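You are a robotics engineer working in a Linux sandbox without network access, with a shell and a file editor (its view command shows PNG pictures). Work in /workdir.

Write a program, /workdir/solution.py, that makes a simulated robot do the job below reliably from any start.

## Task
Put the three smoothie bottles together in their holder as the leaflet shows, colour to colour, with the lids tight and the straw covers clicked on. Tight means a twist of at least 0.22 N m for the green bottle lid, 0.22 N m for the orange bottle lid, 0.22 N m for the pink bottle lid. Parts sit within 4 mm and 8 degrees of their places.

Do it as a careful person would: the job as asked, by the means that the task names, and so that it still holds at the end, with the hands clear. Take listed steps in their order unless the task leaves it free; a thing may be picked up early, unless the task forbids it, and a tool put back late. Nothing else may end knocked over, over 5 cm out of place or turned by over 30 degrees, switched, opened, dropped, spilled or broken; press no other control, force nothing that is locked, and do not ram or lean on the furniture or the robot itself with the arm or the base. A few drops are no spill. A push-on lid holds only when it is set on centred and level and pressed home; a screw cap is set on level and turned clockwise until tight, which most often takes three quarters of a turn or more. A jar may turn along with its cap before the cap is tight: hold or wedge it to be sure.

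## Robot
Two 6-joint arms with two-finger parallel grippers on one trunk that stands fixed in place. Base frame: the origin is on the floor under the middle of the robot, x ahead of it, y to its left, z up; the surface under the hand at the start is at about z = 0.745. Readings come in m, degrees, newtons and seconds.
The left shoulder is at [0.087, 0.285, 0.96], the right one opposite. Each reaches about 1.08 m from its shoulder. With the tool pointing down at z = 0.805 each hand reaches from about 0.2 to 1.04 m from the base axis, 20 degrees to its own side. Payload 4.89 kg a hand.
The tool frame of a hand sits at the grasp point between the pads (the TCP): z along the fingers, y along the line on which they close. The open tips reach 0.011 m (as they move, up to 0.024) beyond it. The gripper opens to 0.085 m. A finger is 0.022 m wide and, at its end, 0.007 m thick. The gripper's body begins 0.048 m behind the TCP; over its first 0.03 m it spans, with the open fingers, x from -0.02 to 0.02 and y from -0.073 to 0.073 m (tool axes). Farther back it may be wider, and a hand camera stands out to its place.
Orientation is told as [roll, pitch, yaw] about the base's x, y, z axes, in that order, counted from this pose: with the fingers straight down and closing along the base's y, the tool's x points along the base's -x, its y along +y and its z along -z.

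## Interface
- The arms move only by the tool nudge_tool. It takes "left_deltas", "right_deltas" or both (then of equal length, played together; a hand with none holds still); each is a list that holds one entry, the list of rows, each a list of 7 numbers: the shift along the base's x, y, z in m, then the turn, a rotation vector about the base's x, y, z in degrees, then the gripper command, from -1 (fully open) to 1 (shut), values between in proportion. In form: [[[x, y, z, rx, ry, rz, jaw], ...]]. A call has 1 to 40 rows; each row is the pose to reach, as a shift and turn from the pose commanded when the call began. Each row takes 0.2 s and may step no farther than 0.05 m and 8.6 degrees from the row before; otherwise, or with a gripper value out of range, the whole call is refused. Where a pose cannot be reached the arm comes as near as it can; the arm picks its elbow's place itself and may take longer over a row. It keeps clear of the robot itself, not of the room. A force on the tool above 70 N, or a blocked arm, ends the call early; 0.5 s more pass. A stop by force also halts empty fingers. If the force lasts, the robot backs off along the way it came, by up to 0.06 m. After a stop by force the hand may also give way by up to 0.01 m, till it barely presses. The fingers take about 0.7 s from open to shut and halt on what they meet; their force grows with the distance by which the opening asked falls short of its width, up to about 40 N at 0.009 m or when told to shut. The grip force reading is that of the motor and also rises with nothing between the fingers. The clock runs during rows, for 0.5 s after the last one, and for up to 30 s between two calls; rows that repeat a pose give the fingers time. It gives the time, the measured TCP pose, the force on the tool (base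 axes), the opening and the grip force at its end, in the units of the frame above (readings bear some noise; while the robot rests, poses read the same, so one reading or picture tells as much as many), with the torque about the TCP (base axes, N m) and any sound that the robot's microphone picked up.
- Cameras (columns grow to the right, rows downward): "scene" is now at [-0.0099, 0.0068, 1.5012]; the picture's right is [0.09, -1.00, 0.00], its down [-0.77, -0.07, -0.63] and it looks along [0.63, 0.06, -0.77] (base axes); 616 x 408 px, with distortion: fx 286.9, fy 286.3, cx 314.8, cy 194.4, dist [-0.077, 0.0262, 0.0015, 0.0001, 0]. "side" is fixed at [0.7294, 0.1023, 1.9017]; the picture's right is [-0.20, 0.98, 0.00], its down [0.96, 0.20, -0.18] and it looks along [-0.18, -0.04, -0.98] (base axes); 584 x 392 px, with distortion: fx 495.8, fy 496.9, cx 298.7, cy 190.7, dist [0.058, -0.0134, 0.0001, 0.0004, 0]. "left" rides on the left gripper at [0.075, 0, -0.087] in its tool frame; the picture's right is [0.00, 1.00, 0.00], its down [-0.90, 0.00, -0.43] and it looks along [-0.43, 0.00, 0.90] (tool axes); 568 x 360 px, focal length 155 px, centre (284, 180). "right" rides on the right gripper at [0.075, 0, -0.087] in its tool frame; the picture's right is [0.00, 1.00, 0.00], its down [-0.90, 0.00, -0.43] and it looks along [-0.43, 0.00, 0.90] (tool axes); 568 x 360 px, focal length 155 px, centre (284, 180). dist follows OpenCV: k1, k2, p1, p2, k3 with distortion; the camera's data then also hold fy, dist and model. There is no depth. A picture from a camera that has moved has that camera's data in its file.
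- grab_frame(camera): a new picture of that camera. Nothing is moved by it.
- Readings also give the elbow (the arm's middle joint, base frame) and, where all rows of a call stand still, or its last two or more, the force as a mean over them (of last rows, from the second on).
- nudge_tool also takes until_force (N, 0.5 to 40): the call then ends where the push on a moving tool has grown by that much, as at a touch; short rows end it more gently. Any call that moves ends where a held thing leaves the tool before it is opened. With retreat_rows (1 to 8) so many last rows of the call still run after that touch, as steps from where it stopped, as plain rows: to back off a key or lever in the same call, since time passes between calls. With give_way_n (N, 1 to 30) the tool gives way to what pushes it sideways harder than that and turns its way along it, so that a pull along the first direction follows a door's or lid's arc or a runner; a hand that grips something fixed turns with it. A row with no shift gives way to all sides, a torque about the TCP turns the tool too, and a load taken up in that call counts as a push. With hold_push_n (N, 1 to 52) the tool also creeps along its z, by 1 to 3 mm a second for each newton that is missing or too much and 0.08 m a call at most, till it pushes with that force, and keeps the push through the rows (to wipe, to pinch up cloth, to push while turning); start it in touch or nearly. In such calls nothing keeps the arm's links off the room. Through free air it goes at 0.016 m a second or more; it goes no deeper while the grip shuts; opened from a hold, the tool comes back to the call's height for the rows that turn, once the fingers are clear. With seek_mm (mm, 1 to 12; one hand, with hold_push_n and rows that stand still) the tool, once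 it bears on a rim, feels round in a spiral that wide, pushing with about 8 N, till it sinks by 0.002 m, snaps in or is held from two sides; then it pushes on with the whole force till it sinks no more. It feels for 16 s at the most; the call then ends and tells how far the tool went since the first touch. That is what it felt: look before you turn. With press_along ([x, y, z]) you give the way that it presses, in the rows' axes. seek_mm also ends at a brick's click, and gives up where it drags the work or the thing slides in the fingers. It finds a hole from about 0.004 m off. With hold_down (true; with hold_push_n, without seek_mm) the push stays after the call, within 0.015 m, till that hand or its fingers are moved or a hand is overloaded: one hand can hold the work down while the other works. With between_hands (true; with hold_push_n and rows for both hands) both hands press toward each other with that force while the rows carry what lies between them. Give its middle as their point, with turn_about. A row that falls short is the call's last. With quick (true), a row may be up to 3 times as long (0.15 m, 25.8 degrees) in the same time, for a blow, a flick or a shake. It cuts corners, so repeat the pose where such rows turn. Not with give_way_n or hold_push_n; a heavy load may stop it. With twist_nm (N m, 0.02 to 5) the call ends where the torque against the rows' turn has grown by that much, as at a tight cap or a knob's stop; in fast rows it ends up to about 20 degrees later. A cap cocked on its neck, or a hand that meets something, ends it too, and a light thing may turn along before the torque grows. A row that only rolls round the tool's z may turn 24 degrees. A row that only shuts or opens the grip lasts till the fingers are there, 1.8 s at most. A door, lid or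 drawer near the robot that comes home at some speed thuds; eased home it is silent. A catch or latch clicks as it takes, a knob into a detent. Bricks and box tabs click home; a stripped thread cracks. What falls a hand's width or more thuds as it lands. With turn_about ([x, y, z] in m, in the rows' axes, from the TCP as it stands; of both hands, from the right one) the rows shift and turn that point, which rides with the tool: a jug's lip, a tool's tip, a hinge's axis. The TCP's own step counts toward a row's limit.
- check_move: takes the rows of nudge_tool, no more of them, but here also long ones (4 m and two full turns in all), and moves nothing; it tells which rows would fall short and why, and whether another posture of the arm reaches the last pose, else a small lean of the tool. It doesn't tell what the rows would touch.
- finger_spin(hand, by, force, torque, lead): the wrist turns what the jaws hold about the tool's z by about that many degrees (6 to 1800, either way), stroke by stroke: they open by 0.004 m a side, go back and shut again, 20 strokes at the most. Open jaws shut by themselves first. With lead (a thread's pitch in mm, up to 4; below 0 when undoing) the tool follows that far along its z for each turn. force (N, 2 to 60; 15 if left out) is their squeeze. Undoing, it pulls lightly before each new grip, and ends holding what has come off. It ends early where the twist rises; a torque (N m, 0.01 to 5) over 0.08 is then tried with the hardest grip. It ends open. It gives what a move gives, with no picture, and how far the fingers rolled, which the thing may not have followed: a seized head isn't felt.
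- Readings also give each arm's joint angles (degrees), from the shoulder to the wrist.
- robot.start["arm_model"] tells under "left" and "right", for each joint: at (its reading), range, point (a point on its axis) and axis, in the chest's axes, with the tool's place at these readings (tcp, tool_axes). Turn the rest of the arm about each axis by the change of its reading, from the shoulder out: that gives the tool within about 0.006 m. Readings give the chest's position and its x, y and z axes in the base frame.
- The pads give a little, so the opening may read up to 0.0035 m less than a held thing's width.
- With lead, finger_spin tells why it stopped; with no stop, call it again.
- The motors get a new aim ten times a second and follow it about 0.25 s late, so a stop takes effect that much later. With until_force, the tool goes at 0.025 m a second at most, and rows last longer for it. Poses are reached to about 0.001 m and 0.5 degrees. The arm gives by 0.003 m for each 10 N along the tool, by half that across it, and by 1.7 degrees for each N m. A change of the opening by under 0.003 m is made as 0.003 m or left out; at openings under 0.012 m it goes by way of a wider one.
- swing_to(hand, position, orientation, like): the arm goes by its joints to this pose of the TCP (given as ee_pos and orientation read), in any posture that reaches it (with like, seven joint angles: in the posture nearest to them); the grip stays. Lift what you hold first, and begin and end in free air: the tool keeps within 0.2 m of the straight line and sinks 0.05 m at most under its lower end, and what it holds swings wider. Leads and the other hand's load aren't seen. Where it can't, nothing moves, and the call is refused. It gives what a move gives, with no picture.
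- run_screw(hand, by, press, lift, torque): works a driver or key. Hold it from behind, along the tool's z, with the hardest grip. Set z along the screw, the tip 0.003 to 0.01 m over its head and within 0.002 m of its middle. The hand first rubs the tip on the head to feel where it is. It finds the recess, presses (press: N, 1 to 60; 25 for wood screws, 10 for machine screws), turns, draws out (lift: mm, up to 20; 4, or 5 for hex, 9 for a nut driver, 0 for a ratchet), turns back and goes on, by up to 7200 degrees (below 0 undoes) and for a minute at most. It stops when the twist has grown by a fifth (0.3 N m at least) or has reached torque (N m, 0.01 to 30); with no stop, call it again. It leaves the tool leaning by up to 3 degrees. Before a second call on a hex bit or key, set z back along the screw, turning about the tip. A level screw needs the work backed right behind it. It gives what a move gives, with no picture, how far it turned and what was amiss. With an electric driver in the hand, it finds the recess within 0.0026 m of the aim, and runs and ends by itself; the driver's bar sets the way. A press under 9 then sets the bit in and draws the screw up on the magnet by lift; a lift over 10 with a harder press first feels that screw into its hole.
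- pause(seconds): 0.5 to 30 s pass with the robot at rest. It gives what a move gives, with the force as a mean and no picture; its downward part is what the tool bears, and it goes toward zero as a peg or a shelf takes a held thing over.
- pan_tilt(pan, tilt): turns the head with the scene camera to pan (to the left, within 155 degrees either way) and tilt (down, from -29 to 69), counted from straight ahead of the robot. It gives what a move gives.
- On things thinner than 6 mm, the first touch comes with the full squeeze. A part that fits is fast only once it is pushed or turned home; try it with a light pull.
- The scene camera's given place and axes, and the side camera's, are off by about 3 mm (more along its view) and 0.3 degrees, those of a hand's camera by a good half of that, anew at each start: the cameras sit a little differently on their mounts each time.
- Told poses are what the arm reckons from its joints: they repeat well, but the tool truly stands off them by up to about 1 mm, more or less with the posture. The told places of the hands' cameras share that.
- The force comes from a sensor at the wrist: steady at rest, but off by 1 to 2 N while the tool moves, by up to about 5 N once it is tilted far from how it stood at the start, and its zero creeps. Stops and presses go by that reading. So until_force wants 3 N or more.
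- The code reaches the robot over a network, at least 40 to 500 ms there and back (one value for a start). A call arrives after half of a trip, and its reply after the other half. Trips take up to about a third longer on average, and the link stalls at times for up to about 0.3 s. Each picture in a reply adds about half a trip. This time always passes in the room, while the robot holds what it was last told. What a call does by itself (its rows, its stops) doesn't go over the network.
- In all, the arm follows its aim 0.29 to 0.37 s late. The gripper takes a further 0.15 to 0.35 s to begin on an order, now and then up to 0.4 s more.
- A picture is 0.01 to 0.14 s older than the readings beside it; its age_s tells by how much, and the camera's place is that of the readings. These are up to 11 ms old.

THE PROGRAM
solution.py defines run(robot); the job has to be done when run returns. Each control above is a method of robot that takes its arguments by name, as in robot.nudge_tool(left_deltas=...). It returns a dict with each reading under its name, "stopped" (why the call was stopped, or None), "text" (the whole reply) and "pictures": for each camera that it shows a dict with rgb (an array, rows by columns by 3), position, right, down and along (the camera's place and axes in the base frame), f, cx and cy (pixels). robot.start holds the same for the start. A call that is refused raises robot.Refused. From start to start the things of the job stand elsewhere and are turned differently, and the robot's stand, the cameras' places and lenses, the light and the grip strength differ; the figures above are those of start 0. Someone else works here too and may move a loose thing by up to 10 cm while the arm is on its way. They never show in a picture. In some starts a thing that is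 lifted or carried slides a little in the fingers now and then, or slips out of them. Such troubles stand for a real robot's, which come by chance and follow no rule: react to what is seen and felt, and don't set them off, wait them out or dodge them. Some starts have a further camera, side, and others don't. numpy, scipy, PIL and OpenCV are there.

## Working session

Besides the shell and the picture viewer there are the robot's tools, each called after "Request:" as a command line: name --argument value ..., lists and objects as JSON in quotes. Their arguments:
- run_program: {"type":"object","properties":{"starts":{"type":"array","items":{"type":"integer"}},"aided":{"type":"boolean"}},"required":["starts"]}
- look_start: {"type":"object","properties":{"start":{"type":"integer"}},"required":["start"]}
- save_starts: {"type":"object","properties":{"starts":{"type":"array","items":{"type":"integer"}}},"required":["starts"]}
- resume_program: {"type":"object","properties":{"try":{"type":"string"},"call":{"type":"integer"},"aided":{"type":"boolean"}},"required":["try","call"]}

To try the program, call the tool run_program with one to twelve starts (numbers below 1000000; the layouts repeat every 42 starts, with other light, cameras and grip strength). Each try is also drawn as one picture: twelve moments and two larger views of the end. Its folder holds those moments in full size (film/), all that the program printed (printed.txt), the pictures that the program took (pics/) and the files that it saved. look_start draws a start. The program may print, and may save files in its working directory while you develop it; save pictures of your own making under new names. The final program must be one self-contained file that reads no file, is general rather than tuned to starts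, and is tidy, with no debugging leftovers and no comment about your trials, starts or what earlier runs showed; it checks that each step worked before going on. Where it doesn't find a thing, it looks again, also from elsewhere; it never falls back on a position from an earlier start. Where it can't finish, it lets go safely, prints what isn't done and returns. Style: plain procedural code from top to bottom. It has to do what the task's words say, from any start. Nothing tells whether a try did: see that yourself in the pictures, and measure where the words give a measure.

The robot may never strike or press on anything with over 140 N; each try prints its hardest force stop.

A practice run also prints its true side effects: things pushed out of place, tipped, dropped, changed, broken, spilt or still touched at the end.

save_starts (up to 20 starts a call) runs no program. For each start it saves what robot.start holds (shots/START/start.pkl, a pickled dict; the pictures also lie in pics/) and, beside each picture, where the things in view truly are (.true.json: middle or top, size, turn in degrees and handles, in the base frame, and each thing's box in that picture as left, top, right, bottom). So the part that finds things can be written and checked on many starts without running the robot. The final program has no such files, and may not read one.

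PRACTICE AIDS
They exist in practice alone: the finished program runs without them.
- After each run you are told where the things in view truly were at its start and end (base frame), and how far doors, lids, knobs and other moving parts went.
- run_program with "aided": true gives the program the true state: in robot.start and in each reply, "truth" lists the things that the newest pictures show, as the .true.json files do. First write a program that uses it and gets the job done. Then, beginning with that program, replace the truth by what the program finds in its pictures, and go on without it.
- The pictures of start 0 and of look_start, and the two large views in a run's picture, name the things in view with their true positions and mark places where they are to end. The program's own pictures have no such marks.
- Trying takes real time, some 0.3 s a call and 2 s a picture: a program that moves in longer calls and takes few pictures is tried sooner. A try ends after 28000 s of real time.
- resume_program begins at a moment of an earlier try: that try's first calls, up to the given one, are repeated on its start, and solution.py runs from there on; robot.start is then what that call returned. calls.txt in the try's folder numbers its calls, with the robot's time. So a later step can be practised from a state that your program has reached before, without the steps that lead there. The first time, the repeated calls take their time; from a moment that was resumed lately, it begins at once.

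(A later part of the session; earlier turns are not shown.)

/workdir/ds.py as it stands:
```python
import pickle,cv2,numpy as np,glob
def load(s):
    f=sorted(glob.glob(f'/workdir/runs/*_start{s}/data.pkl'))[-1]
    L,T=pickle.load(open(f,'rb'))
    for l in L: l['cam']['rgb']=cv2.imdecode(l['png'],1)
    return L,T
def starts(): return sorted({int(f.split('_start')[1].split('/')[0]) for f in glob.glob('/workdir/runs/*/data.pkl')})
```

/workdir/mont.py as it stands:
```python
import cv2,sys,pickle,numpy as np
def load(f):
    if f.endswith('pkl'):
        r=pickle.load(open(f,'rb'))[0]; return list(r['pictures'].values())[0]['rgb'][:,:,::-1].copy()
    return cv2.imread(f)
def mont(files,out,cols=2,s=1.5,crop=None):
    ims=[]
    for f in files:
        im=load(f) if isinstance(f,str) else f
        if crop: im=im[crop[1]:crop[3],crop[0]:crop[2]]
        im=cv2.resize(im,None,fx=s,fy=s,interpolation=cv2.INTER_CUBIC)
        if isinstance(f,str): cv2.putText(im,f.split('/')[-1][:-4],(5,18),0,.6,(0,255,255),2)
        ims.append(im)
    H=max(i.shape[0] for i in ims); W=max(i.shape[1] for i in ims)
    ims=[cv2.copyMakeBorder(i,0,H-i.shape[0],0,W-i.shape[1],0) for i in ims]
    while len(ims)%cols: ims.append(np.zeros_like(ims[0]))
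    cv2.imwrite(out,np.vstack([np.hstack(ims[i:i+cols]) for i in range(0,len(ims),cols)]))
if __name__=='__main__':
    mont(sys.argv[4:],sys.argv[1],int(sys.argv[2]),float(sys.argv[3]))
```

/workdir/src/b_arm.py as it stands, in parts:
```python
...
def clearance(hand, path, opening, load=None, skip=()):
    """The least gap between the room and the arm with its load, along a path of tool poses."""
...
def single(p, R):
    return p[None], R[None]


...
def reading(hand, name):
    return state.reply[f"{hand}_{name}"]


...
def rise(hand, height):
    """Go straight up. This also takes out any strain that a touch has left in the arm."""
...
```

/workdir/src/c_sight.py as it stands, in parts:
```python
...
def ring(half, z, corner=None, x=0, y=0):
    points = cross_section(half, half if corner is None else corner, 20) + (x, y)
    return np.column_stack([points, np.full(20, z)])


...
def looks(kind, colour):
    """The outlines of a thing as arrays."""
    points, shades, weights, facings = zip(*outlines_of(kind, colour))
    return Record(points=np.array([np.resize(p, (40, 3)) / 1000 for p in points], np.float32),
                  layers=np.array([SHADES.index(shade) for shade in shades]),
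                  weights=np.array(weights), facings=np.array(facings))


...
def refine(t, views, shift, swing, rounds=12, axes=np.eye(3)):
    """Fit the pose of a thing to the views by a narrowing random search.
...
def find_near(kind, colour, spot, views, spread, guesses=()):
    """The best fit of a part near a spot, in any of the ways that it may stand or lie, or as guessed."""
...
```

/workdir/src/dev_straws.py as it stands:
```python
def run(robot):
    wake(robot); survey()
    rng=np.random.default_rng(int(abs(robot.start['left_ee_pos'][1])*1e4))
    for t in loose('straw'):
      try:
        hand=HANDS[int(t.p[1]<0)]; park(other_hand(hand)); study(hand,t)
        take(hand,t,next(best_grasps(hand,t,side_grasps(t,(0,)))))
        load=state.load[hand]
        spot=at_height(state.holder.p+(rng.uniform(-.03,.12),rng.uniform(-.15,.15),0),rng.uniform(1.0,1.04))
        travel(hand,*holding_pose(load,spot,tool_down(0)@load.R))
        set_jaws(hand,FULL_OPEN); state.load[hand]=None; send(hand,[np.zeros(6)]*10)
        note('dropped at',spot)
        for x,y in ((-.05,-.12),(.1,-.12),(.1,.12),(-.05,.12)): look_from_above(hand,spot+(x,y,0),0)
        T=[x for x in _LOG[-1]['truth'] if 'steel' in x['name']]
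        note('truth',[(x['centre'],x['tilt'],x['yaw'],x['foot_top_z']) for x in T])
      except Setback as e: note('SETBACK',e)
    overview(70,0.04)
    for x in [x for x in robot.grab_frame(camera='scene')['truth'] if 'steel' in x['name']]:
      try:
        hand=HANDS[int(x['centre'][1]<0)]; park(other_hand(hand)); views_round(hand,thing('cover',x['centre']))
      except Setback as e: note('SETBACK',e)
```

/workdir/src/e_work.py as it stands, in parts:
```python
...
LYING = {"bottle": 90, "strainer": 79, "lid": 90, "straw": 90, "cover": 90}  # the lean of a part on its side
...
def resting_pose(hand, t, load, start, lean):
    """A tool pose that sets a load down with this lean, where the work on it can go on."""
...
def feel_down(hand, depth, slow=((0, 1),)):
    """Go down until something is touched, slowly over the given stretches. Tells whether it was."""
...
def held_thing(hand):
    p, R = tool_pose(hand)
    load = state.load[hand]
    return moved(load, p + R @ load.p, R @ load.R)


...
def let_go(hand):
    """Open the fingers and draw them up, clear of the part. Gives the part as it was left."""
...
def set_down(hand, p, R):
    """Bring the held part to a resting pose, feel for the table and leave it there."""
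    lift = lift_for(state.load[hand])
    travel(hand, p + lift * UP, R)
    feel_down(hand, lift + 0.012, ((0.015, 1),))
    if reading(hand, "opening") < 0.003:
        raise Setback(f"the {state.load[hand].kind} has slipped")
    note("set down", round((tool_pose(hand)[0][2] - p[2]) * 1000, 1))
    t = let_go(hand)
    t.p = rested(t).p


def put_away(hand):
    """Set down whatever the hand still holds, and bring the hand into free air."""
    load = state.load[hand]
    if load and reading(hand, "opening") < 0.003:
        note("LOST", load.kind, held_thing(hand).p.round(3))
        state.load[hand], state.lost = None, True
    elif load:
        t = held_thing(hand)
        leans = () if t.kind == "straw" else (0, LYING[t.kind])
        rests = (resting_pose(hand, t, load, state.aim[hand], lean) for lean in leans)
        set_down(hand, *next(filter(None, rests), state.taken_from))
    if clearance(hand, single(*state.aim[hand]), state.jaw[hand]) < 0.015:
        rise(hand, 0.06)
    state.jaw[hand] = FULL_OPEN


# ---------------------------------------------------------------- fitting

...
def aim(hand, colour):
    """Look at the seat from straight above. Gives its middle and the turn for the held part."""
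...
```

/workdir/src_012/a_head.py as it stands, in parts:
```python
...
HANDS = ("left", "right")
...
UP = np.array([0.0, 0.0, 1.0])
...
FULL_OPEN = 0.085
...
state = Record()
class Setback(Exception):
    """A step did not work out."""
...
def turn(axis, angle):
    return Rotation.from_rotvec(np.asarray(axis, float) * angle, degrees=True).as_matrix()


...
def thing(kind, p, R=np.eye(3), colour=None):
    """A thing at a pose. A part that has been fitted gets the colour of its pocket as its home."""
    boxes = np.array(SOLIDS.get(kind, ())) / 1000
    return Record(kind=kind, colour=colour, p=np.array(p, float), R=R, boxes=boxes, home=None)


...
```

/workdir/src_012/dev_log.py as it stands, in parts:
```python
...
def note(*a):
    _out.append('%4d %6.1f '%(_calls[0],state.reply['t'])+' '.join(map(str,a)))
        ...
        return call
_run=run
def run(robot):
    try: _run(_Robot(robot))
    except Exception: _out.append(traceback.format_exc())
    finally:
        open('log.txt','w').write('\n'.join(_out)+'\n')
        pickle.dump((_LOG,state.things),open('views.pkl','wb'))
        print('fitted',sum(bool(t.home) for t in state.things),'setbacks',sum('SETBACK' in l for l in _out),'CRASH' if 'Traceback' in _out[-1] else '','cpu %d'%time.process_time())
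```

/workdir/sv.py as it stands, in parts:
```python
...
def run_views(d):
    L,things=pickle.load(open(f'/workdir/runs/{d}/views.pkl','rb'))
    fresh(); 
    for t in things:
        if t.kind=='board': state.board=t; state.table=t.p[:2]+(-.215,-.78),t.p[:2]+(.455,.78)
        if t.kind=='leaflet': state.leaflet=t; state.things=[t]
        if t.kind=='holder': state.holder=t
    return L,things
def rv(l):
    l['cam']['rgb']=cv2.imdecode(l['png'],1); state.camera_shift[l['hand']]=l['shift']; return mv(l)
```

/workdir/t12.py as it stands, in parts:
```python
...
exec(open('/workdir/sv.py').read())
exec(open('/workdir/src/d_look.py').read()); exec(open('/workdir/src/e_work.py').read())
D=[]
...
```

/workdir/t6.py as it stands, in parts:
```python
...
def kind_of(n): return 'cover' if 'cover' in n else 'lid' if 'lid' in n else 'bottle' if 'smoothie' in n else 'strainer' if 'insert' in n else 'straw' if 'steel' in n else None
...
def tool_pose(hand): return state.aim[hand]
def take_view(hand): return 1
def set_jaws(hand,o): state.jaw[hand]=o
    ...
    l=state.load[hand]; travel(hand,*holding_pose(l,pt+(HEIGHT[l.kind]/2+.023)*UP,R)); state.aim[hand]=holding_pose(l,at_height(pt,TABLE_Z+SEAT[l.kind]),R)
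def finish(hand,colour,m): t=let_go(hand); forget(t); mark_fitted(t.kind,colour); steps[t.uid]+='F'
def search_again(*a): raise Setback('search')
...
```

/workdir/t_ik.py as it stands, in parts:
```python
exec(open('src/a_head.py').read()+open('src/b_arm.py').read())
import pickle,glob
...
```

Request:
run_program --starts '[5,9,14,22,27]' --aided true

```text
start 5: the program ran to its end; ended at 286 s after 141 calls; force stops 0; side effects: none; picture: runs/014_start5/film.png
truly, at the start (base frame, m): green smoothie bottle middle [0.579, 0.09, 0.819], turned 107.0 degrees; strainer insert middle [0.453, 0.348, 0.772], turned -145.0 degrees; steel straw middle [0.606, 0.025, 0.841], turned -90.0 degrees; orange smoothie bottle middle [0.647, 0.227, 0.819], turned 98.0 degrees; strainer insert middle [0.649, 0.38, 0.765], turned -177.0 degrees; steel straw middle [0.606, -0.03, 0.841], turned -90.0 degrees; pink smoothie bottle middle [0.363, 0.348, 0.819], turned -63.0 degrees; strainer insert middle [0.542, 0.201, 0.772], turned -49.0 degrees; steel straw middle [0.606, -0.085, 0.841], turned -90.0 degrees; green bottle lid middle [0.453, -0.403, 0.775], turned -170.0 degrees; green straw cover middle [0.514, -0.329, 0.771], turned 148.0 degrees; orange bottle lid middle [0.374, -0.2, 0.775], turned -15.0 degrees; orange straw cover middle [0.564, -0.176, 0.771], turned 75.0 degrees; pink bottle lid middle [0.511, -0.265, 0.775], turned -90.0 degrees; pink straw cover middle [0.663, -0.232, 0.77], turned -17.0 degrees; bottle holder middle [0.461, -0.03, 0.784], turned -90.0 degrees
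truly, at the end (base frame, m): green smoothie bottle middle [0.579, 0.09, 0.819], turned 107.0 degrees; strainer insert middle [0.453, 0.348, 0.772], turned -145.0 degrees; steel straw middle [0.513, -0.15, 0.761], turned 164.0 degrees; orange smoothie bottle middle [0.647, 0.227, 0.819], turned 98.0 degrees; strainer insert middle [0.649, 0.38, 0.765], turned -177.0 degrees; steel straw middle [0.436, 0.03, 0.809], turned 142.0 degrees; pink smoothie bottle middle [0.363, 0.348, 0.819], turned -63.0 degrees; strainer insert middle [0.542, 0.201, 0.772], turned -49.0 degrees; steel straw middle [0.517, -0.07, 0.802], turned 97.0 degrees; green bottle lid middle [0.453, -0.403, 0.775], turned -170.0 degrees; green straw cover middle [0.514, -0.329, 0.771], turned 148.0 degrees; orange bottle lid middle [0.374, -0.2, 0.775], turned -15.0 degrees; orange straw cover middle [0.559, -0.198, 0.771], turned -106.0 degrees; pink bottle lid middle [0.511, -0.265, 0.775], turned -90.0 degrees; pink straw cover middle [0.663, -0.232, 0.77], turned -17.0 degrees; bottle holder middle [0.461, -0.03, 0.784], turned -90.0 degrees
fitted 0 setbacks 0  cpu 51

start 9: the program ran to its end; ended at 315 s after 144 calls; force stops 0; side effects: none; picture: runs/014_start9/film.png
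truly, at the start (base frame, m): green smoothie bottle middle [0.554, 0.088, 0.819], turned -116.0 degrees; strainer insert middle [0.579, 0.429, 0.76], turned -5.0 degrees; steel straw middle [0.606, 0.075, 0.841], turned -90.0 degrees; orange smoothie bottle middle [0.583, 0.255, 0.819], turned 123.0 degrees; strainer insert middle [0.329, 0.383, 0.765], turned -67.0 degrees; steel straw middle [0.606, 0.02, 0.841], turned -90.0 degrees; pink smoothie bottle middle [0.437, 0.487, 0.772], turned -176.0 degrees; strainer insert middle [0.695, 0.329, 0.764], turned -126.0 degrees; steel straw middle [0.606, -0.035, 0.841], turned -90.0 degrees; green bottle lid middle [0.409, -0.331, 0.775], turned 41.0 degrees; green straw cover middle [0.539, -0.335, 0.771], turned -105.0 degrees; orange bottle lid middle [0.325, -0.005, 0.769], turned 98.0 degrees; orange straw cover middle [0.643, -0.134, 0.771], turned 0.0 degrees; pink bottle lid middle [0.33, -0.159, 0.77], turned -65.0 degrees; pink straw cover middle [0.646, -0.246, 0.771], turned 160.0 degrees; bottle leaflet middle [0.827, 0.05, 0.878], turned -96.0 degrees
truly, at the end (base frame, m): green smoothie bottle middle [0.553, 0.088, 0.819], turned -116.0 degrees; strainer insert middle [0.579, 0.429, 0.76], turned -5.0 degrees; steel straw middle [0.502, 0.249, 0.761], turned 67.0 degrees; orange smoothie bottle middle [0.583, 0.255, 0.819], turned 123.0 degrees; strainer insert middle [0.329, 0.383, 0.765], turned -67.0 degrees; steel straw middle [0.522, 0.169, 0.792], turned 102.0 degrees; pink smoothie bottle middle [0.437, 0.487, 0.772], turned -176.0 degrees; strainer insert middle [0.695, 0.329, 0.764], turned -126.0 degrees; steel straw middle [0.417, 0.092, 0.822], turned 123.0 degrees; green bottle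 lid middle [0.409, -0.331, 0.775], turned 41.0 degrees; green straw cover middle [0.539, -0.335, 0.771], turned -105.0 degrees; orange bottle lid middle [0.325, -0.005, 0.769], turned 98.0 degrees; orange straw cover middle [0.643, -0.134, 0.771], turned 0.0 degrees; pink bottle lid middle [0.33, -0.159, 0.77], turned -65.0 degrees; pink straw cover middle [0.646, -0.246, 0.771], turned 160.0 degrees; bottle holder middle [0.461, 0.02, 0.784], turned -90.0 degrees
fitted 0 setbacks 0  cpu 49

start 14: the program ran to its end; ended at 242 s after 131 calls; force stops 0; side effects: go straw3 on the floor; picture: runs/014_start14/film.png
truly, at the start (base frame, m): green smoothie bottle middle [0.621, 0.11, 0.819], turned -168.0 degrees; strainer insert middle [0.651, 0.318, 0.772], turned -98.0 degrees; steel straw middle [0.656, 0.025, 0.841], turned -90.0 degrees; orange smoothie bottle middle [0.432, 0.218, 0.819], turned 2.0 degrees; strainer insert middle [0.564, 0.275, 0.772], turned 177.0 degrees; steel straw middle [0.656, -0.03, 0.841], turned -90.0 degrees; pink smoothie bottle middle [0.816, 0.329, 0.772], turned 105.0 degrees; strainer insert middle [0.403, 0.329, 0.772], turned 47.0 degrees; steel straw middle [0.656, -0.085, 0.841], turned -90.0 degrees; green bottle lid middle [0.537, -0.429, 0.77], turned 15.0 degrees; green straw cover middle [0.632, -0.355, 0.77], turned 127.0 degrees; orange bottle lid middle [0.372, -0.245, 0.769], turned -59.0 degrees; orange straw cover middle [0.704, -0.141, 0.77], turned -130.0 degrees; pink bottle lid middle [0.566, -0.248, 0.775], turned 11.0 degrees; pink straw cover middle [0.753, -0.303, 0.758], turned -160.0 degrees; bottle holder middle [0.511, -0.03, 0.784], turned -90.0 degrees
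truly, at the end (base frame, m): green smoothie bottle middle [0.621, 0.11, 0.819], turned -168.0 degrees; strainer insert middle [0.651, 0.318, 0.772], turned -98.0 degrees; steel straw middle [0.613, -0.208, 0.761], turned 4.0 degrees; orange smoothie bottle middle [0.432, 0.218, 0.819], turned 2.0 degrees; strainer insert middle [0.564, 0.275, 0.772], turned 177.0 degrees; steel straw middle [0.58, -0.051, 0.761], turned -174.0 degrees; pink smoothie bottle middle [0.816, 0.329, 0.772], turned 105.0 degrees; strainer insert middle [0.403, 0.329, 0.772], turned 47.0 degrees; steel straw middle [0.244, -0.18, 0.004], turned -17.0 degrees; green bottle lid middle [0.537, -0.429, 0.77], turned 15.0 degrees; green straw cover middle [0.629, -0.353, 0.77], turned 147.0 degrees; orange bottle lid middle [0.372, -0.245, 0.769], turned -59.0 degrees; orange straw cover middle [0.702, -0.143, 0.77], turned -123.0 degrees; pink bottle lid middle [0.566, -0.248, 0.775], turned 11.0 degrees; pink straw cover middle [0.753, -0.303, 0.758], turned -160.0 degrees; cork board middle [0.556, -0.03, 0.773], turned -90.0 degrees
fitted 0 setbacks 0  cpu 50

start 22: the program ran to its end; ended at 256 s after 141 calls; force stops 0; side effects: none; picture: runs/014_start22/film.png
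truly, at the start (base frame, m): green smoothie bottle middle [0.504, 0.066, 0.819], turned -174.0 degrees; strainer insert middle [0.41, 0.476, 0.765], turned 2.0 degrees; steel straw middle [0.556, 0.125, 0.841], turned -90.0 degrees; orange smoothie bottle middle [0.537, 0.482, 0.807], turned 106.0 degrees; strainer insert middle [0.359, 0.442, 0.772], turned -46.0 degrees; steel straw middle [0.556, 0.07, 0.841], turned -90.0 degrees; pink smoothie bottle middle [0.461, 0.351, 0.819], turned 17.0 degrees; strainer insert middle [0.379, 0.356, 0.772], turned -38.0 degrees; steel straw middle [0.556, 0.015, 0.841], turned -90.0 degrees; green bottle lid middle [0.374, -0.267, 0.775], turned 85.0 degrees; green straw cover middle [0.46, -0.171, 0.771], turned 104.0 degrees; orange bottle lid middle [0.374, -0.154, 0.775], turned 115.0 degrees; orange straw cover middle [0.49, 0.173, 0.771], turned -82.0 degrees; pink bottle lid middle [0.276, 0.007, 0.77], turned -89.0 degrees; pink straw cover middle [0.659, -0.147, 0.758], turned 39.0 degrees; bottle leaflet middle [0.761, 0.081, 0.878], turned -92.0 degrees
truly, at the end (base frame, m): green smoothie bottle middle [0.504, 0.066, 0.819], turned -174.0 degrees; strainer insert middle [0.41, 0.476, 0.765], turned 2.0 degrees; steel straw middle [0.444, 0.23, 0.761], turned 18.0 degrees; orange smoothie bottle middle [0.537, 0.482, 0.807], turned 106.0 degrees; strainer insert middle [0.359, 0.442, 0.772], turned -46.0 degrees; steel straw middle [0.44, 0.186, 0.845], turned 45.0 degrees; pink smoothie bottle middle [0.46, 0.353, 0.819], turned 13.0 degrees; strainer insert middle [0.379, 0.356, 0.772], turned -38.0 degrees; steel straw middle [0.492, -0.002, 0.761], turned -161.0 degrees; green bottle lid middle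 [0.374, -0.267, 0.775], turned 85.0 degrees; green straw cover middle [0.46, -0.171, 0.771], turned 104.0 degrees; orange bottle lid middle [0.374, -0.154, 0.775], turned 115.0 degrees; orange straw cover middle [0.498, 0.168, 0.771], turned -77.0 degrees; pink bottle lid middle [0.276, 0.007, 0.77], turned -89.0 degrees; pink straw cover middle [0.659, -0.147, 0.758], turned 39.0 degrees; cork board middle [0.456, 0.07, 0.773], turned -90.0 degrees
fitted 0 setbacks 0  cpu 54

start 27: the program ran to its end; ended at 226 s after 133 calls; force stops 0; side effects: go straw3 on the floor; picture: runs/014_start27/film.png
truly, at the start (base frame, m): green smoothie bottle middle [0.601, 0.037, 0.819], turned -89.0 degrees; strainer insert middle [0.696, 0.221, 0.764], turned 77.0 degrees; steel straw middle [0.606, -0.025, 0.841], turned -90.0 degrees; orange smoothie bottle middle [0.494, 0.165, 0.819], turned 17.0 degrees; strainer insert middle [0.633, 0.151, 0.772], turned 8.0 degrees; steel straw middle [0.606, -0.08, 0.841], turned -90.0 degrees; pink smoothie bottle middle [0.427, 0.295, 0.819], turned 172.0 degrees; strainer insert middle [0.554, 0.284, 0.772], turned -161.0 degrees; steel straw middle [0.606, -0.135, 0.841], turned -90.0 degrees; green bottle lid middle [0.554, -0.389, 0.775], turned 98.0 degrees; green straw cover middle [0.534, -0.486, 0.759], turned -67.0 degrees; orange bottle lid middle [0.33, -0.073, 0.77], turned -151.0 degrees; orange straw cover middle [0.655, -0.235, 0.77], turned 166.0 degrees; pink bottle lid middle [0.5, -0.296, 0.775], turned -46.0 degrees; pink straw cover middle [0.697, -0.371, 0.759], turned 41.0 degrees; bottle holder middle [0.461, -0.08, 0.784], turned -90.0 degrees
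truly, at the end (base frame, m): green smoothie bottle middle [0.601, 0.037, 0.819], turned -89.0 degrees; strainer insert middle [0.696, 0.221, 0.764], turned 77.0 degrees; steel straw middle [0.496, -0.131, 0.811], turned -85.0 degrees; orange smoothie bottle middle [0.494, 0.165, 0.819], turned 17.0 degrees; strainer insert middle [0.633, 0.151, 0.772], turned 8.0 degrees; steel straw middle [0.588, -0.115, 0.84], turned 135.0 degrees; pink smoothie bottle middle [0.427, 0.295, 0.819], turned 172.0 degrees; strainer insert middle [0.554, 0.284, 0.772], turned -161.0 degrees; steel straw middle [0.229, -0.84, 0.004], turned -88.0 degrees; green bottle lid middle [0.554, -0.389, 0.775], turned 98.0 degrees; green straw cover middle [0.534, -0.486, 0.759], turned -67.0 degrees; orange bottle lid middle [0.329, -0.072, 0.77], turned -151.0 degrees; orange straw cover middle [0.651, -0.235, 0.77], turned -174.0 degrees; pink bottle lid middle [0.5, -0.296, 0.775], turned -46.0 degrees; pink straw cover middle [0.697, -0.371, 0.759], turned 41.0 degrees; cork board middle [0.506, -0.08, 0.773], turned -90.0 degrees
fitted 0 setbacks 0  cpu 52
```

```bash
cd /workdir && cat > t18.py <<'E'
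from sv import *
from mont import mont
import sys
ims=[]
for s in (5,9,14,22,27):
    L,things=run_views(f'014_start{s}')
    print(s,[(x['centre'],x['tilt']) for x in L[-1]['truth'] if 'steel' in x['name']])
    V=[l for l in L if l['tag'][-2]=='views_round' and l['tag'][-3]=='run']
    for l in (V[0],V[len(V)//2],V[-1]):
        im=rv(l).rgb[:,:,::-1].copy(); cv2.putText(im,f"{s} {l['call']}",(5,15),0,.5,(255,255,255),1); ims.append(im)
mont(ims,'v/a.png',3,1)
E
python t18.py
```

```text
5 [([0.513, -0.15, 0.761], 90), ([0.436, 0.03, 0.809], 58), ([0.517, -0.07, 0.802], 60)]
9 [([0.502, 0.249, 0.761], 90), ([0.522, 0.169, 0.792], 112), ([0.417, 0.092, 0.822], 59)]
14 [([0.613, -0.208, 0.761], 90), ([0.58, -0.051, 0.761], 90), ([0.244, -0.18, 0.004], 90)]
22 [([0.444, 0.23, 0.761], 90), ([0.44, 0.186, 0.845], 12), ([0.492, -0.002, 0.761], 90)]
27 [([0.496, -0.131, 0.811], 90), ([0.588, -0.115, 0.84], 9), ([0.229, -0.84, 0.004], 90)]
```

View /workdir/v/a.png

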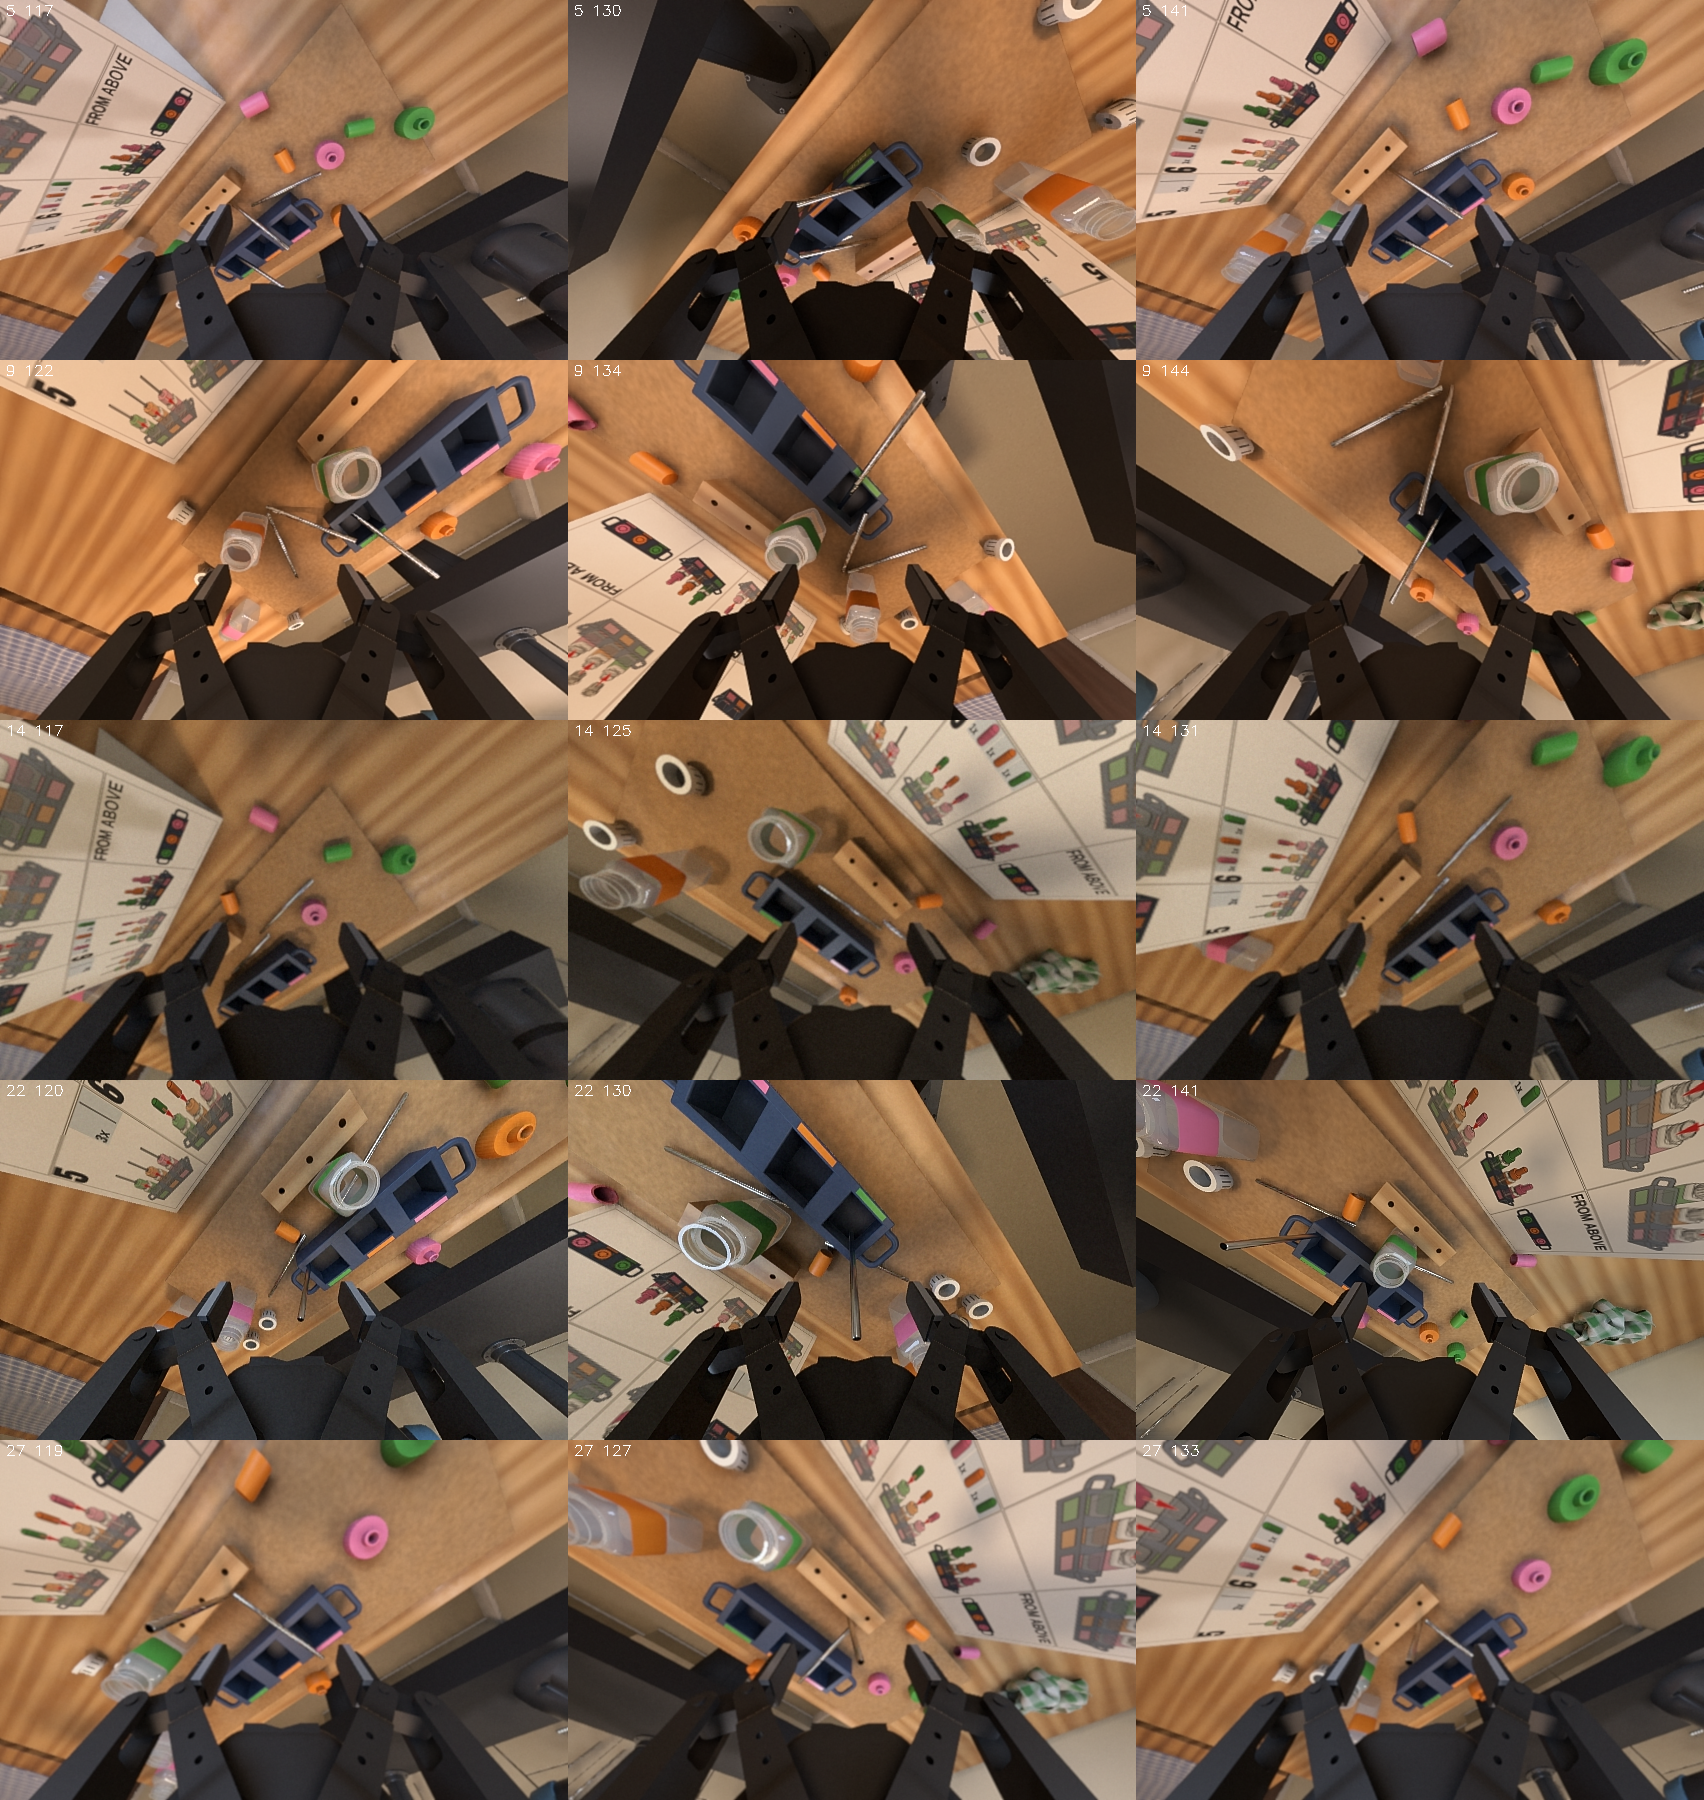

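```bash
cd /workdir && cat > t19.py <<'E'
from sv import *
from mont import mont
def thin(rgb):
    rgb = cv2.GaussianBlur(rgb.astype(np.float32), (0, 0), 0.6)
    grey = np.log(rgb[...,2]+8)-np.log(rgb[...,0]+8)
    light = np.log(rgb.mean(-1) + 8)
    k=cv2.getStructuringElement(cv2.MORPH_ELLIPSE,(11,11))
    return [cv2.morphologyEx(grey,cv2.MORPH_TOPHAT,k)/.4, cv2.morphologyEx(light,cv2.MORPH_TOPHAT,k)/.6, cv2.morphologyEx(light,cv2.MORPH_BLACKHAT,k)/.6]
ims=[]
for s in (5,14,22,27):
    L,things=run_views(f'014_start{s}')
    V=[l for l in L if 'overview' in l['tag'] and 'survey' not in l['tag']]
    l=V[-1]; v=rv(l); ims.append(v.rgb[:,:,::-1].copy()); T=thin(v.rgb)
    ims.append((np.clip(np.dstack([T[0]]*3),0,1)*255).astype(np.uint8))
    ims.append((np.clip(np.dstack([T[1],T[1],T[2]]),0,1)*255).astype(np.uint8))
mont(ims,'v/a.png',3,1)
E
python t19.py
```

```text
(no output)
```

View /workdir/v/a.png

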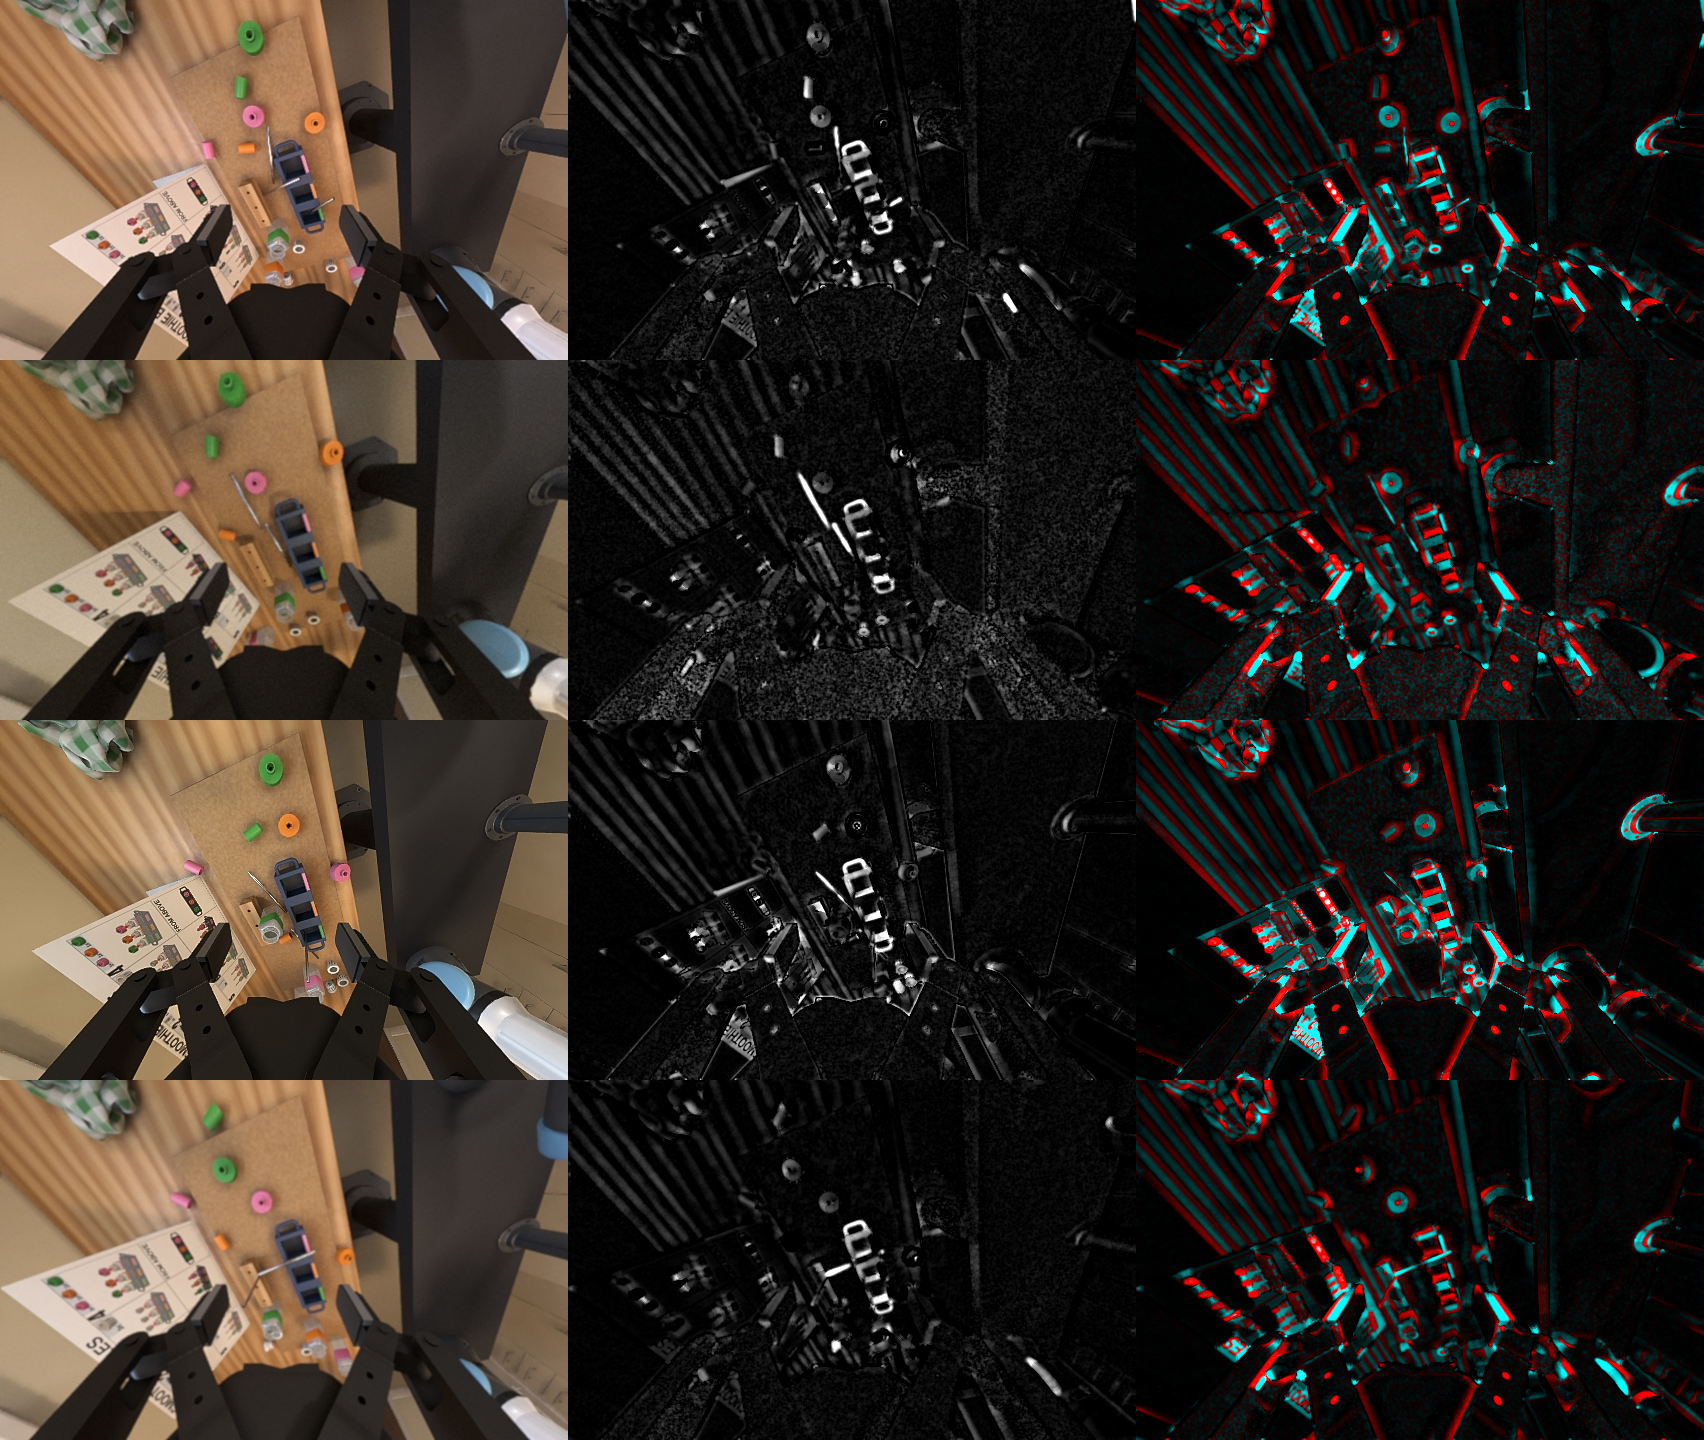

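```bash
cd /workdir && cat > ed.py <<'E'
B,C,D,W,A='src/b_arm.py','src/c_sight.py','src/d_look.py','src/e_work.py','src/a_head.py'
def sub(path, old, new, count=1):
    s=open(path).read(); assert s.count(old)>=1,(path,old[:60]); open(path,'w').write(s.replace(old,new,count))
def between(path,a,b,new):
    s=open(path).read(); i=s.index(a); j=s.index(b,i+1); open(path,'w').write(s[:i]+new+s[j:])
E
python - <<'E'
exec(open('/workdir/ed.py').read())
between(W,'def put_away(hand)','# ---------------------------------------------------------------- fitting','''def holding(hand):
    return state.load[hand] and reading(hand, "opening") > 0.003


def put_away(hand):
    """Set down whatever the hand still holds, at worst right where it is, and bring the hand into free air."""
    if holding(hand):
        t = held_thing(hand)
        leans = () if t.kind == "straw" else (0, LYING[t.kind])
        rests = (resting_pose(hand, t, state.load[hand], state.aim[hand], lean) for lean in leans)
        try:
            set_down(hand, *next(filter(None, rests), state.taken_from))
        except Setback:
            if holding(hand):
                feel_down(hand, 0.3, ())
                let_go(hand)
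    if state.load[hand]:
        note("LOST", state.load[hand].kind, held_thing(hand).p.round(3))
        state.load[hand], state.lost = None, True
    if clearance(hand, single(*state.aim[hand]), state.jaw[hand]) < 0.015:
        rise(hand, 0.06)
    state.jaw[hand] = FULL_OPEN


''')
sub(W,'''    if reading(hand, "opening") < 0.003:
        raise Setback(f"the {state.load[hand].kind} has slipped")
    note("set down"''','''    if not holding(hand):
        raise Setback(f"the {state.load[hand].kind} has slipped")
    note("set down"''')
sub('src/dev_log.py','_run=run','''_STATES={}; _attempt=attempt
def attempt(step,*a):
    _STATES[_calls[0]]=pickle.dumps({k:v for k,v in vars(state).items() if k not in('robot','reply')})
    note('>',step.__name__,*[x for x in a if isinstance(x,str)])
    return _attempt(step,*a)
_run=run''')
sub('src/dev_log.py',"        print('fitted'","        pickle.dump(_STATES,open('states.pkl','wb'))\n        print('fitted'")
E
grep -n "rise(hand, 0.06)" -B3 src/e_work.py; python t6.py 0 3 9 12 31 2>&1 | tail; python t13.py cover,lid,strainer,bottle 012_start31 2>&1 | tail -12
```

```text
331-        note("LOST", state.load[hand].kind, held_thing(hand).p.round(3))
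332-        state.load[hand], state.lost = None, True
333-    if clearance(hand, single(*state.aim[hand]), state.jaw[hand]) < 0.015:
334:        rise(hand, 0.06)
Traceback (most recent call last):
  File "/workdir/t6.py", line 48, in <module>
    for kind in KINDS: make_room(kind); assemble(kind)
                                        ~~~~~~~~^^^^^^
TypeError: assemble() missing 1 required positional argument: 'trouble'
012_start31 32 cover 4 [-4.7 -2.7 -2.1] tilt 93/90 share 0.35
bottle lying 1 mean [1.4  3.52 0.65 0.48 0.8 ] max [1.4 3.5 0.6] min share 0.48
bottle up 3 mean [0.73 2.9  0.28 0.44 0.81] max [1.  3.3 0.4] min share 0.40
cover lying 4 mean [2.34 2.64 2.74 0.66 0.31] max [5.5 3.5 3.2] min share 0.35
cover up 5 mean [1.22 0.91 0.5  0.83 0.31] max [1.4 1.1 0.7] min share 0.78
lid lying 1 mean [1.34 1.14 1.98 0.7  0.6 ] max [1.3 1.1 2. ] min share 0.70
lid up 3 mean [1.2  1.91 1.54 0.78 0.58] max [1.6 2.7 2.4] min share 0.74
strainer up 3 mean [1.   3.15 0.81 0.65 0.84] max [1.1 3.4 1.2] min share 0.65
```

```bash
cd /workdir && sed -i 's/for kind in KINDS: make_room(kind); assemble(kind)/trouble=dict.fromkeys(product(KINDS,COLOURS),0)\n    for kind in KINDS: make_room(kind); assemble(kind,trouble)/; s/t=let_go(hand); forget(t); mark_fitted(t.kind,colour)/t=let_go(hand); mark_fitted(t,colour)/; s/^def take_view(hand): return 1/def take_view(hand): return 1\ndef rise(hand,h): state.aim[hand]=state.aim[hand][0]+h*UP,state.aim[hand][1]/; s/def finish(hand,colour,m)/def finish(hand,colour,m,turned=0)/' t6.py && python t6.py 0 3 9 12 31 2>&1 | tail -6; cat > t20.py <<'E'
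# signed z error of close fits by hand, and of the holder in the same/calibration views
exec(open('/workdir/sv.py').read())
import sys,itertools,collections
for d in sys.argv[1:]:
  L,things=run_views(d); G=[list(g) for k,g in itertools.groupby(L,lambda l:(l['tag'][-2],l['hand'])) if k[0]=='views_round']; G=[g[i:i+4] for g in G for i in range(0,len(g),4)]
  E=collections.defaultdict(list); done=[]
  for g in G[:22]:
    c=np.mean([l['cam']['position'] for l in g],0); tt=[t for t in g[-1]['truth'] or [] if kind_of(t['name']) and t['centre'][2]<.823 and t['tilt']<3]
    if not tt or len(g)<4: continue
    t=min(tt,key=lambda t:np.linalg.norm((t['centre']-c)[:2])); k=kind_of(t['name'])
    if k=='straw' or np.linalg.norm((t['centre']-c)[:2])>.04: continue
    f=refine(thing(k,t['centre'],turn(UP,t['yaw']),None if k=='strainer' else t['name'].split()[0]),[rv(l) for l in g],.003,3)
    E[g[0]['hand']].append('%s%+.1f'%(k[0],(f.p[2]-t['centre'][2])*1000))
  for h in HANDS:
    V=[rv(l) for l in L if l['hand']==h and l['tag'][-2]=='calibrate']; sh=[l for l in L if l['hand']==h][-1]['shift']
    for v in V: v.p=v.p+v.tool[1]@sh
    H=thing('holder',state.board.p+(-.045,0,.031),colour=('pocket',)*3)
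    a=[(refine(refine(H,[v],(.004,.004,0),(0,0,1)),[v],(.002,.002,.004),(0,0,1)).p[2]-H.p[2])*1000 for v in V]
    S=[rv(l) for l in L if l['hand']==h and 'survey' in l['tag'] and 'overview' in l['tag']]
    for v in S: v.p=v.p+v.tool[1]@sh
    print(d,h,' '.join(E[h]),'| holder calib',np.round(a,1),'survey %.1f'%((refine(H,S,.004,(0,0,1)).p[2]-H.p[2])*1000))
E
python t20.py 012_start{0,3,8,18,20,31,34,2}
```

```text
[('bottle F', 7), ('bottle SF', 5), ('cover ESF', 2), ('cover RSF', 3), ('cover SF', 7), ('lid F', 7), ('lid SF', 5), ('strainer F', 9), ('strainer SF', 3), ('straw F', 12)]
012_start0 left b+0.3 b-0.1 b+0.1 b+0.4 s+0.8 s+1.0 s+1.0 | holder calib [1.3 0.9] survey -2.6
012_start0 right l-1.5 l-1.2 l-0.6 c-2.3 | holder calib [ 3.4 -0.5] survey 0.4
012_start3 left b-2.0 b-2.2 b-1.6 s-1.2 s-1.2 s-0.9 | holder calib [-1.  -1.2] survey -2.4
012_start3 right s+0.8 l-1.6 l-1.2 l-1.6 l-1.2 | holder calib [2.6 0.4] survey 1.5
012_start8 left b+2.7 b+2.5 b+2.5 b+3.0 s+2.8 s+2.9 s+2.9 s+2.7 | holder calib [3.6 1.9] survey 0.7
012_start8 right l-0.8 l-0.2 l+0.2 c-1.7 | holder calib [1.1 0.6] survey 1.9
012_start18 left b-1.3 b-1.6 b-1.0 s-0.6 s-0.5 s-0.4 c-4.3 | holder calib [-0.6 -1.2] survey -4.1
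012_start18 right l+2.0 l+2.8 l+3.0 c+1.3 | holder calib [3.9 2.6] survey 2.0
012_start20 left b+1.5 b+1.2 b+2.0 s+2.2 s+2.0 s+1.9 s+2.3 c-1.3 | holder calib [1.7 0.2] survey -0.5
012_start20 right l-0.7 l-0.7 l+0.3 l+0.4 c-1.4 | holder calib [2.9 1.9] survey -0.9
012_start31 left b+2.9 b+2.7 b+3.1 s+3.2 s+3.0 s+3.1 | holder calib [4.1 3.9] survey 2.3
012_start31 right l+1.9 l+1.1 l+2.6 c+0.7 | holder calib [3.5 3.2] survey 1.8
012_start34 left b+1.9 b+1.8 b+2.7 s+2.4 s+2.7 s+2.6 s+2.5 c-0.7 | holder calib [2.9 1.2] survey 1.7
012_start34 right l+1.7 l+1.6 l+1.7 c+0.2 c+0.8 | holder calib [4.9 3.2] survey 1.4
012_start2 left b+1.2 b+1.7 s+1.9 s+1.8 s+1.9 s+2.1 | holder calib [2.2 1.5] survey -0.6
012_start2 right b-0.4 l-1.8 l-2.8 l-1.9 l-1.9 l-2.0 | holder calib [-0.5  1. ] survey -2.8
```

```bash
cd /workdir && cat > t21.py <<'E'
exec(open('/workdir/sv.py').read())
import sys,itertools,collections
Z={'0':(.6,-.4),'3':(-1.4,-.6),'8':(2.7,.5),'18':(-.8,3.2),'20':(2,.6),'31':(3,2.6),'34':(2.4,2.4),'2':(1.8,-1.2)}
cases=[]
for s in Z:
  L,things=run_views('012_start'+s); G=[list(g) for k,g in itertools.groupby(L,lambda l:(l['tag'][-2],l['hand'])) if k[0]=='views_round']; G=[g[i:i+4] for g in G for i in range(0,len(g),4)]; n=0
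  for g in G:
    c=np.mean([l['cam']['position'] for l in g],0); tt=[t for t in g[-1]['truth'] or [] if 'cover' in t['name'] and t['centre'][2]<.8]
    if not tt or len(g)<4: continue
    t=min(tt,key=lambda t:np.linalg.norm((t['centre']-c)[:2]))
    if np.linalg.norm((t['centre']-c)[:2])>.04 or t['tilt']>100 or n>4: continue
    n+=1; V=[rv(l) for l in g]
    for v in V: v.p=v.p-UP*Z[s][HANDS.index(v.hand)]/1000
    cases.append((t,V,find_near('cover',t['name'].split()[0],np.array(t['centre']),V,.004)))
base=outlines_of
for name,shape,dark in [('now',[ring(13.5,-22),ring(13.2,20)],12),('17',[ring(13.5,-22),ring(13.2,17)],12),('16',[ring(13.5,-22),ring(13.2,16)],12),('taper',[ring(13.5,-22),ring(12.5,18)],12),('low',[ring(13.5,-23),ring(13.2,17)],12),('17 11',[ring(13.5,-22),ring(13.2,17)],11)]:
    def outlines_of(k,c): return [(np.vstack(shape),c,1,np.zeros(3)),(ring(dark,-22),'dark',1,-UP)] if k=='cover' else base(k,c)
    looks.cache_clear(); up=[];ly=[]
    for t,V,f in cases:
        f=refine(f,V,.003,4); e=(f.p-t['centre'])*1000
        (up if t['tilt']<5 else ly).append((e@f.R[:,2],e[2],np.linalg.norm(e[:2]),f.share))
    print(name,len(up),np.mean(up,0).round(2),np.std(up,0).round(2),len(ly),np.mean(ly,0).round(2),np.std(ly,0).round(2))
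E
python t21.py
```

```text
now 12 [-2.48 -2.47  1.04  0.87] [0.66 0.66 0.57 0.03] 25 [0.19 0.11 1.81 0.74] [1.97 1.83 1.67 0.19]
17 12 [0.04 0.05 1.03 0.91] [0.73 0.73 0.58 0.03] 25 [0.89 0.24 2.19 0.69] [2.48 2.32 2.25 0.18]
16 12 [0.83 0.84 1.04 0.91] [0.75 0.76 0.57 0.03] 25 [0.82 0.27 2.18 0.66] [2.44 2.26 2.24 0.18]
taper 12 [0.32 0.33 1.01 0.9 ] [0.73 0.73 0.55 0.03] 25 [0.81 0.47 2.11 0.69] [2.32 2.21 2.11 0.18]
low 12 [0.23 0.23 1.04 0.9 ] [0.77 0.77 0.54 0.03] 25 [1.49 0.08 2.38 0.7 ] [2.28 2.14 2.14 0.19]
17 11 12 [0.04 0.05 1.03 0.91] [0.73 0.73 0.58 0.03] 25 [0.96 0.23 2.24 0.69] [2.56 2.34 2.3  0.18]
```

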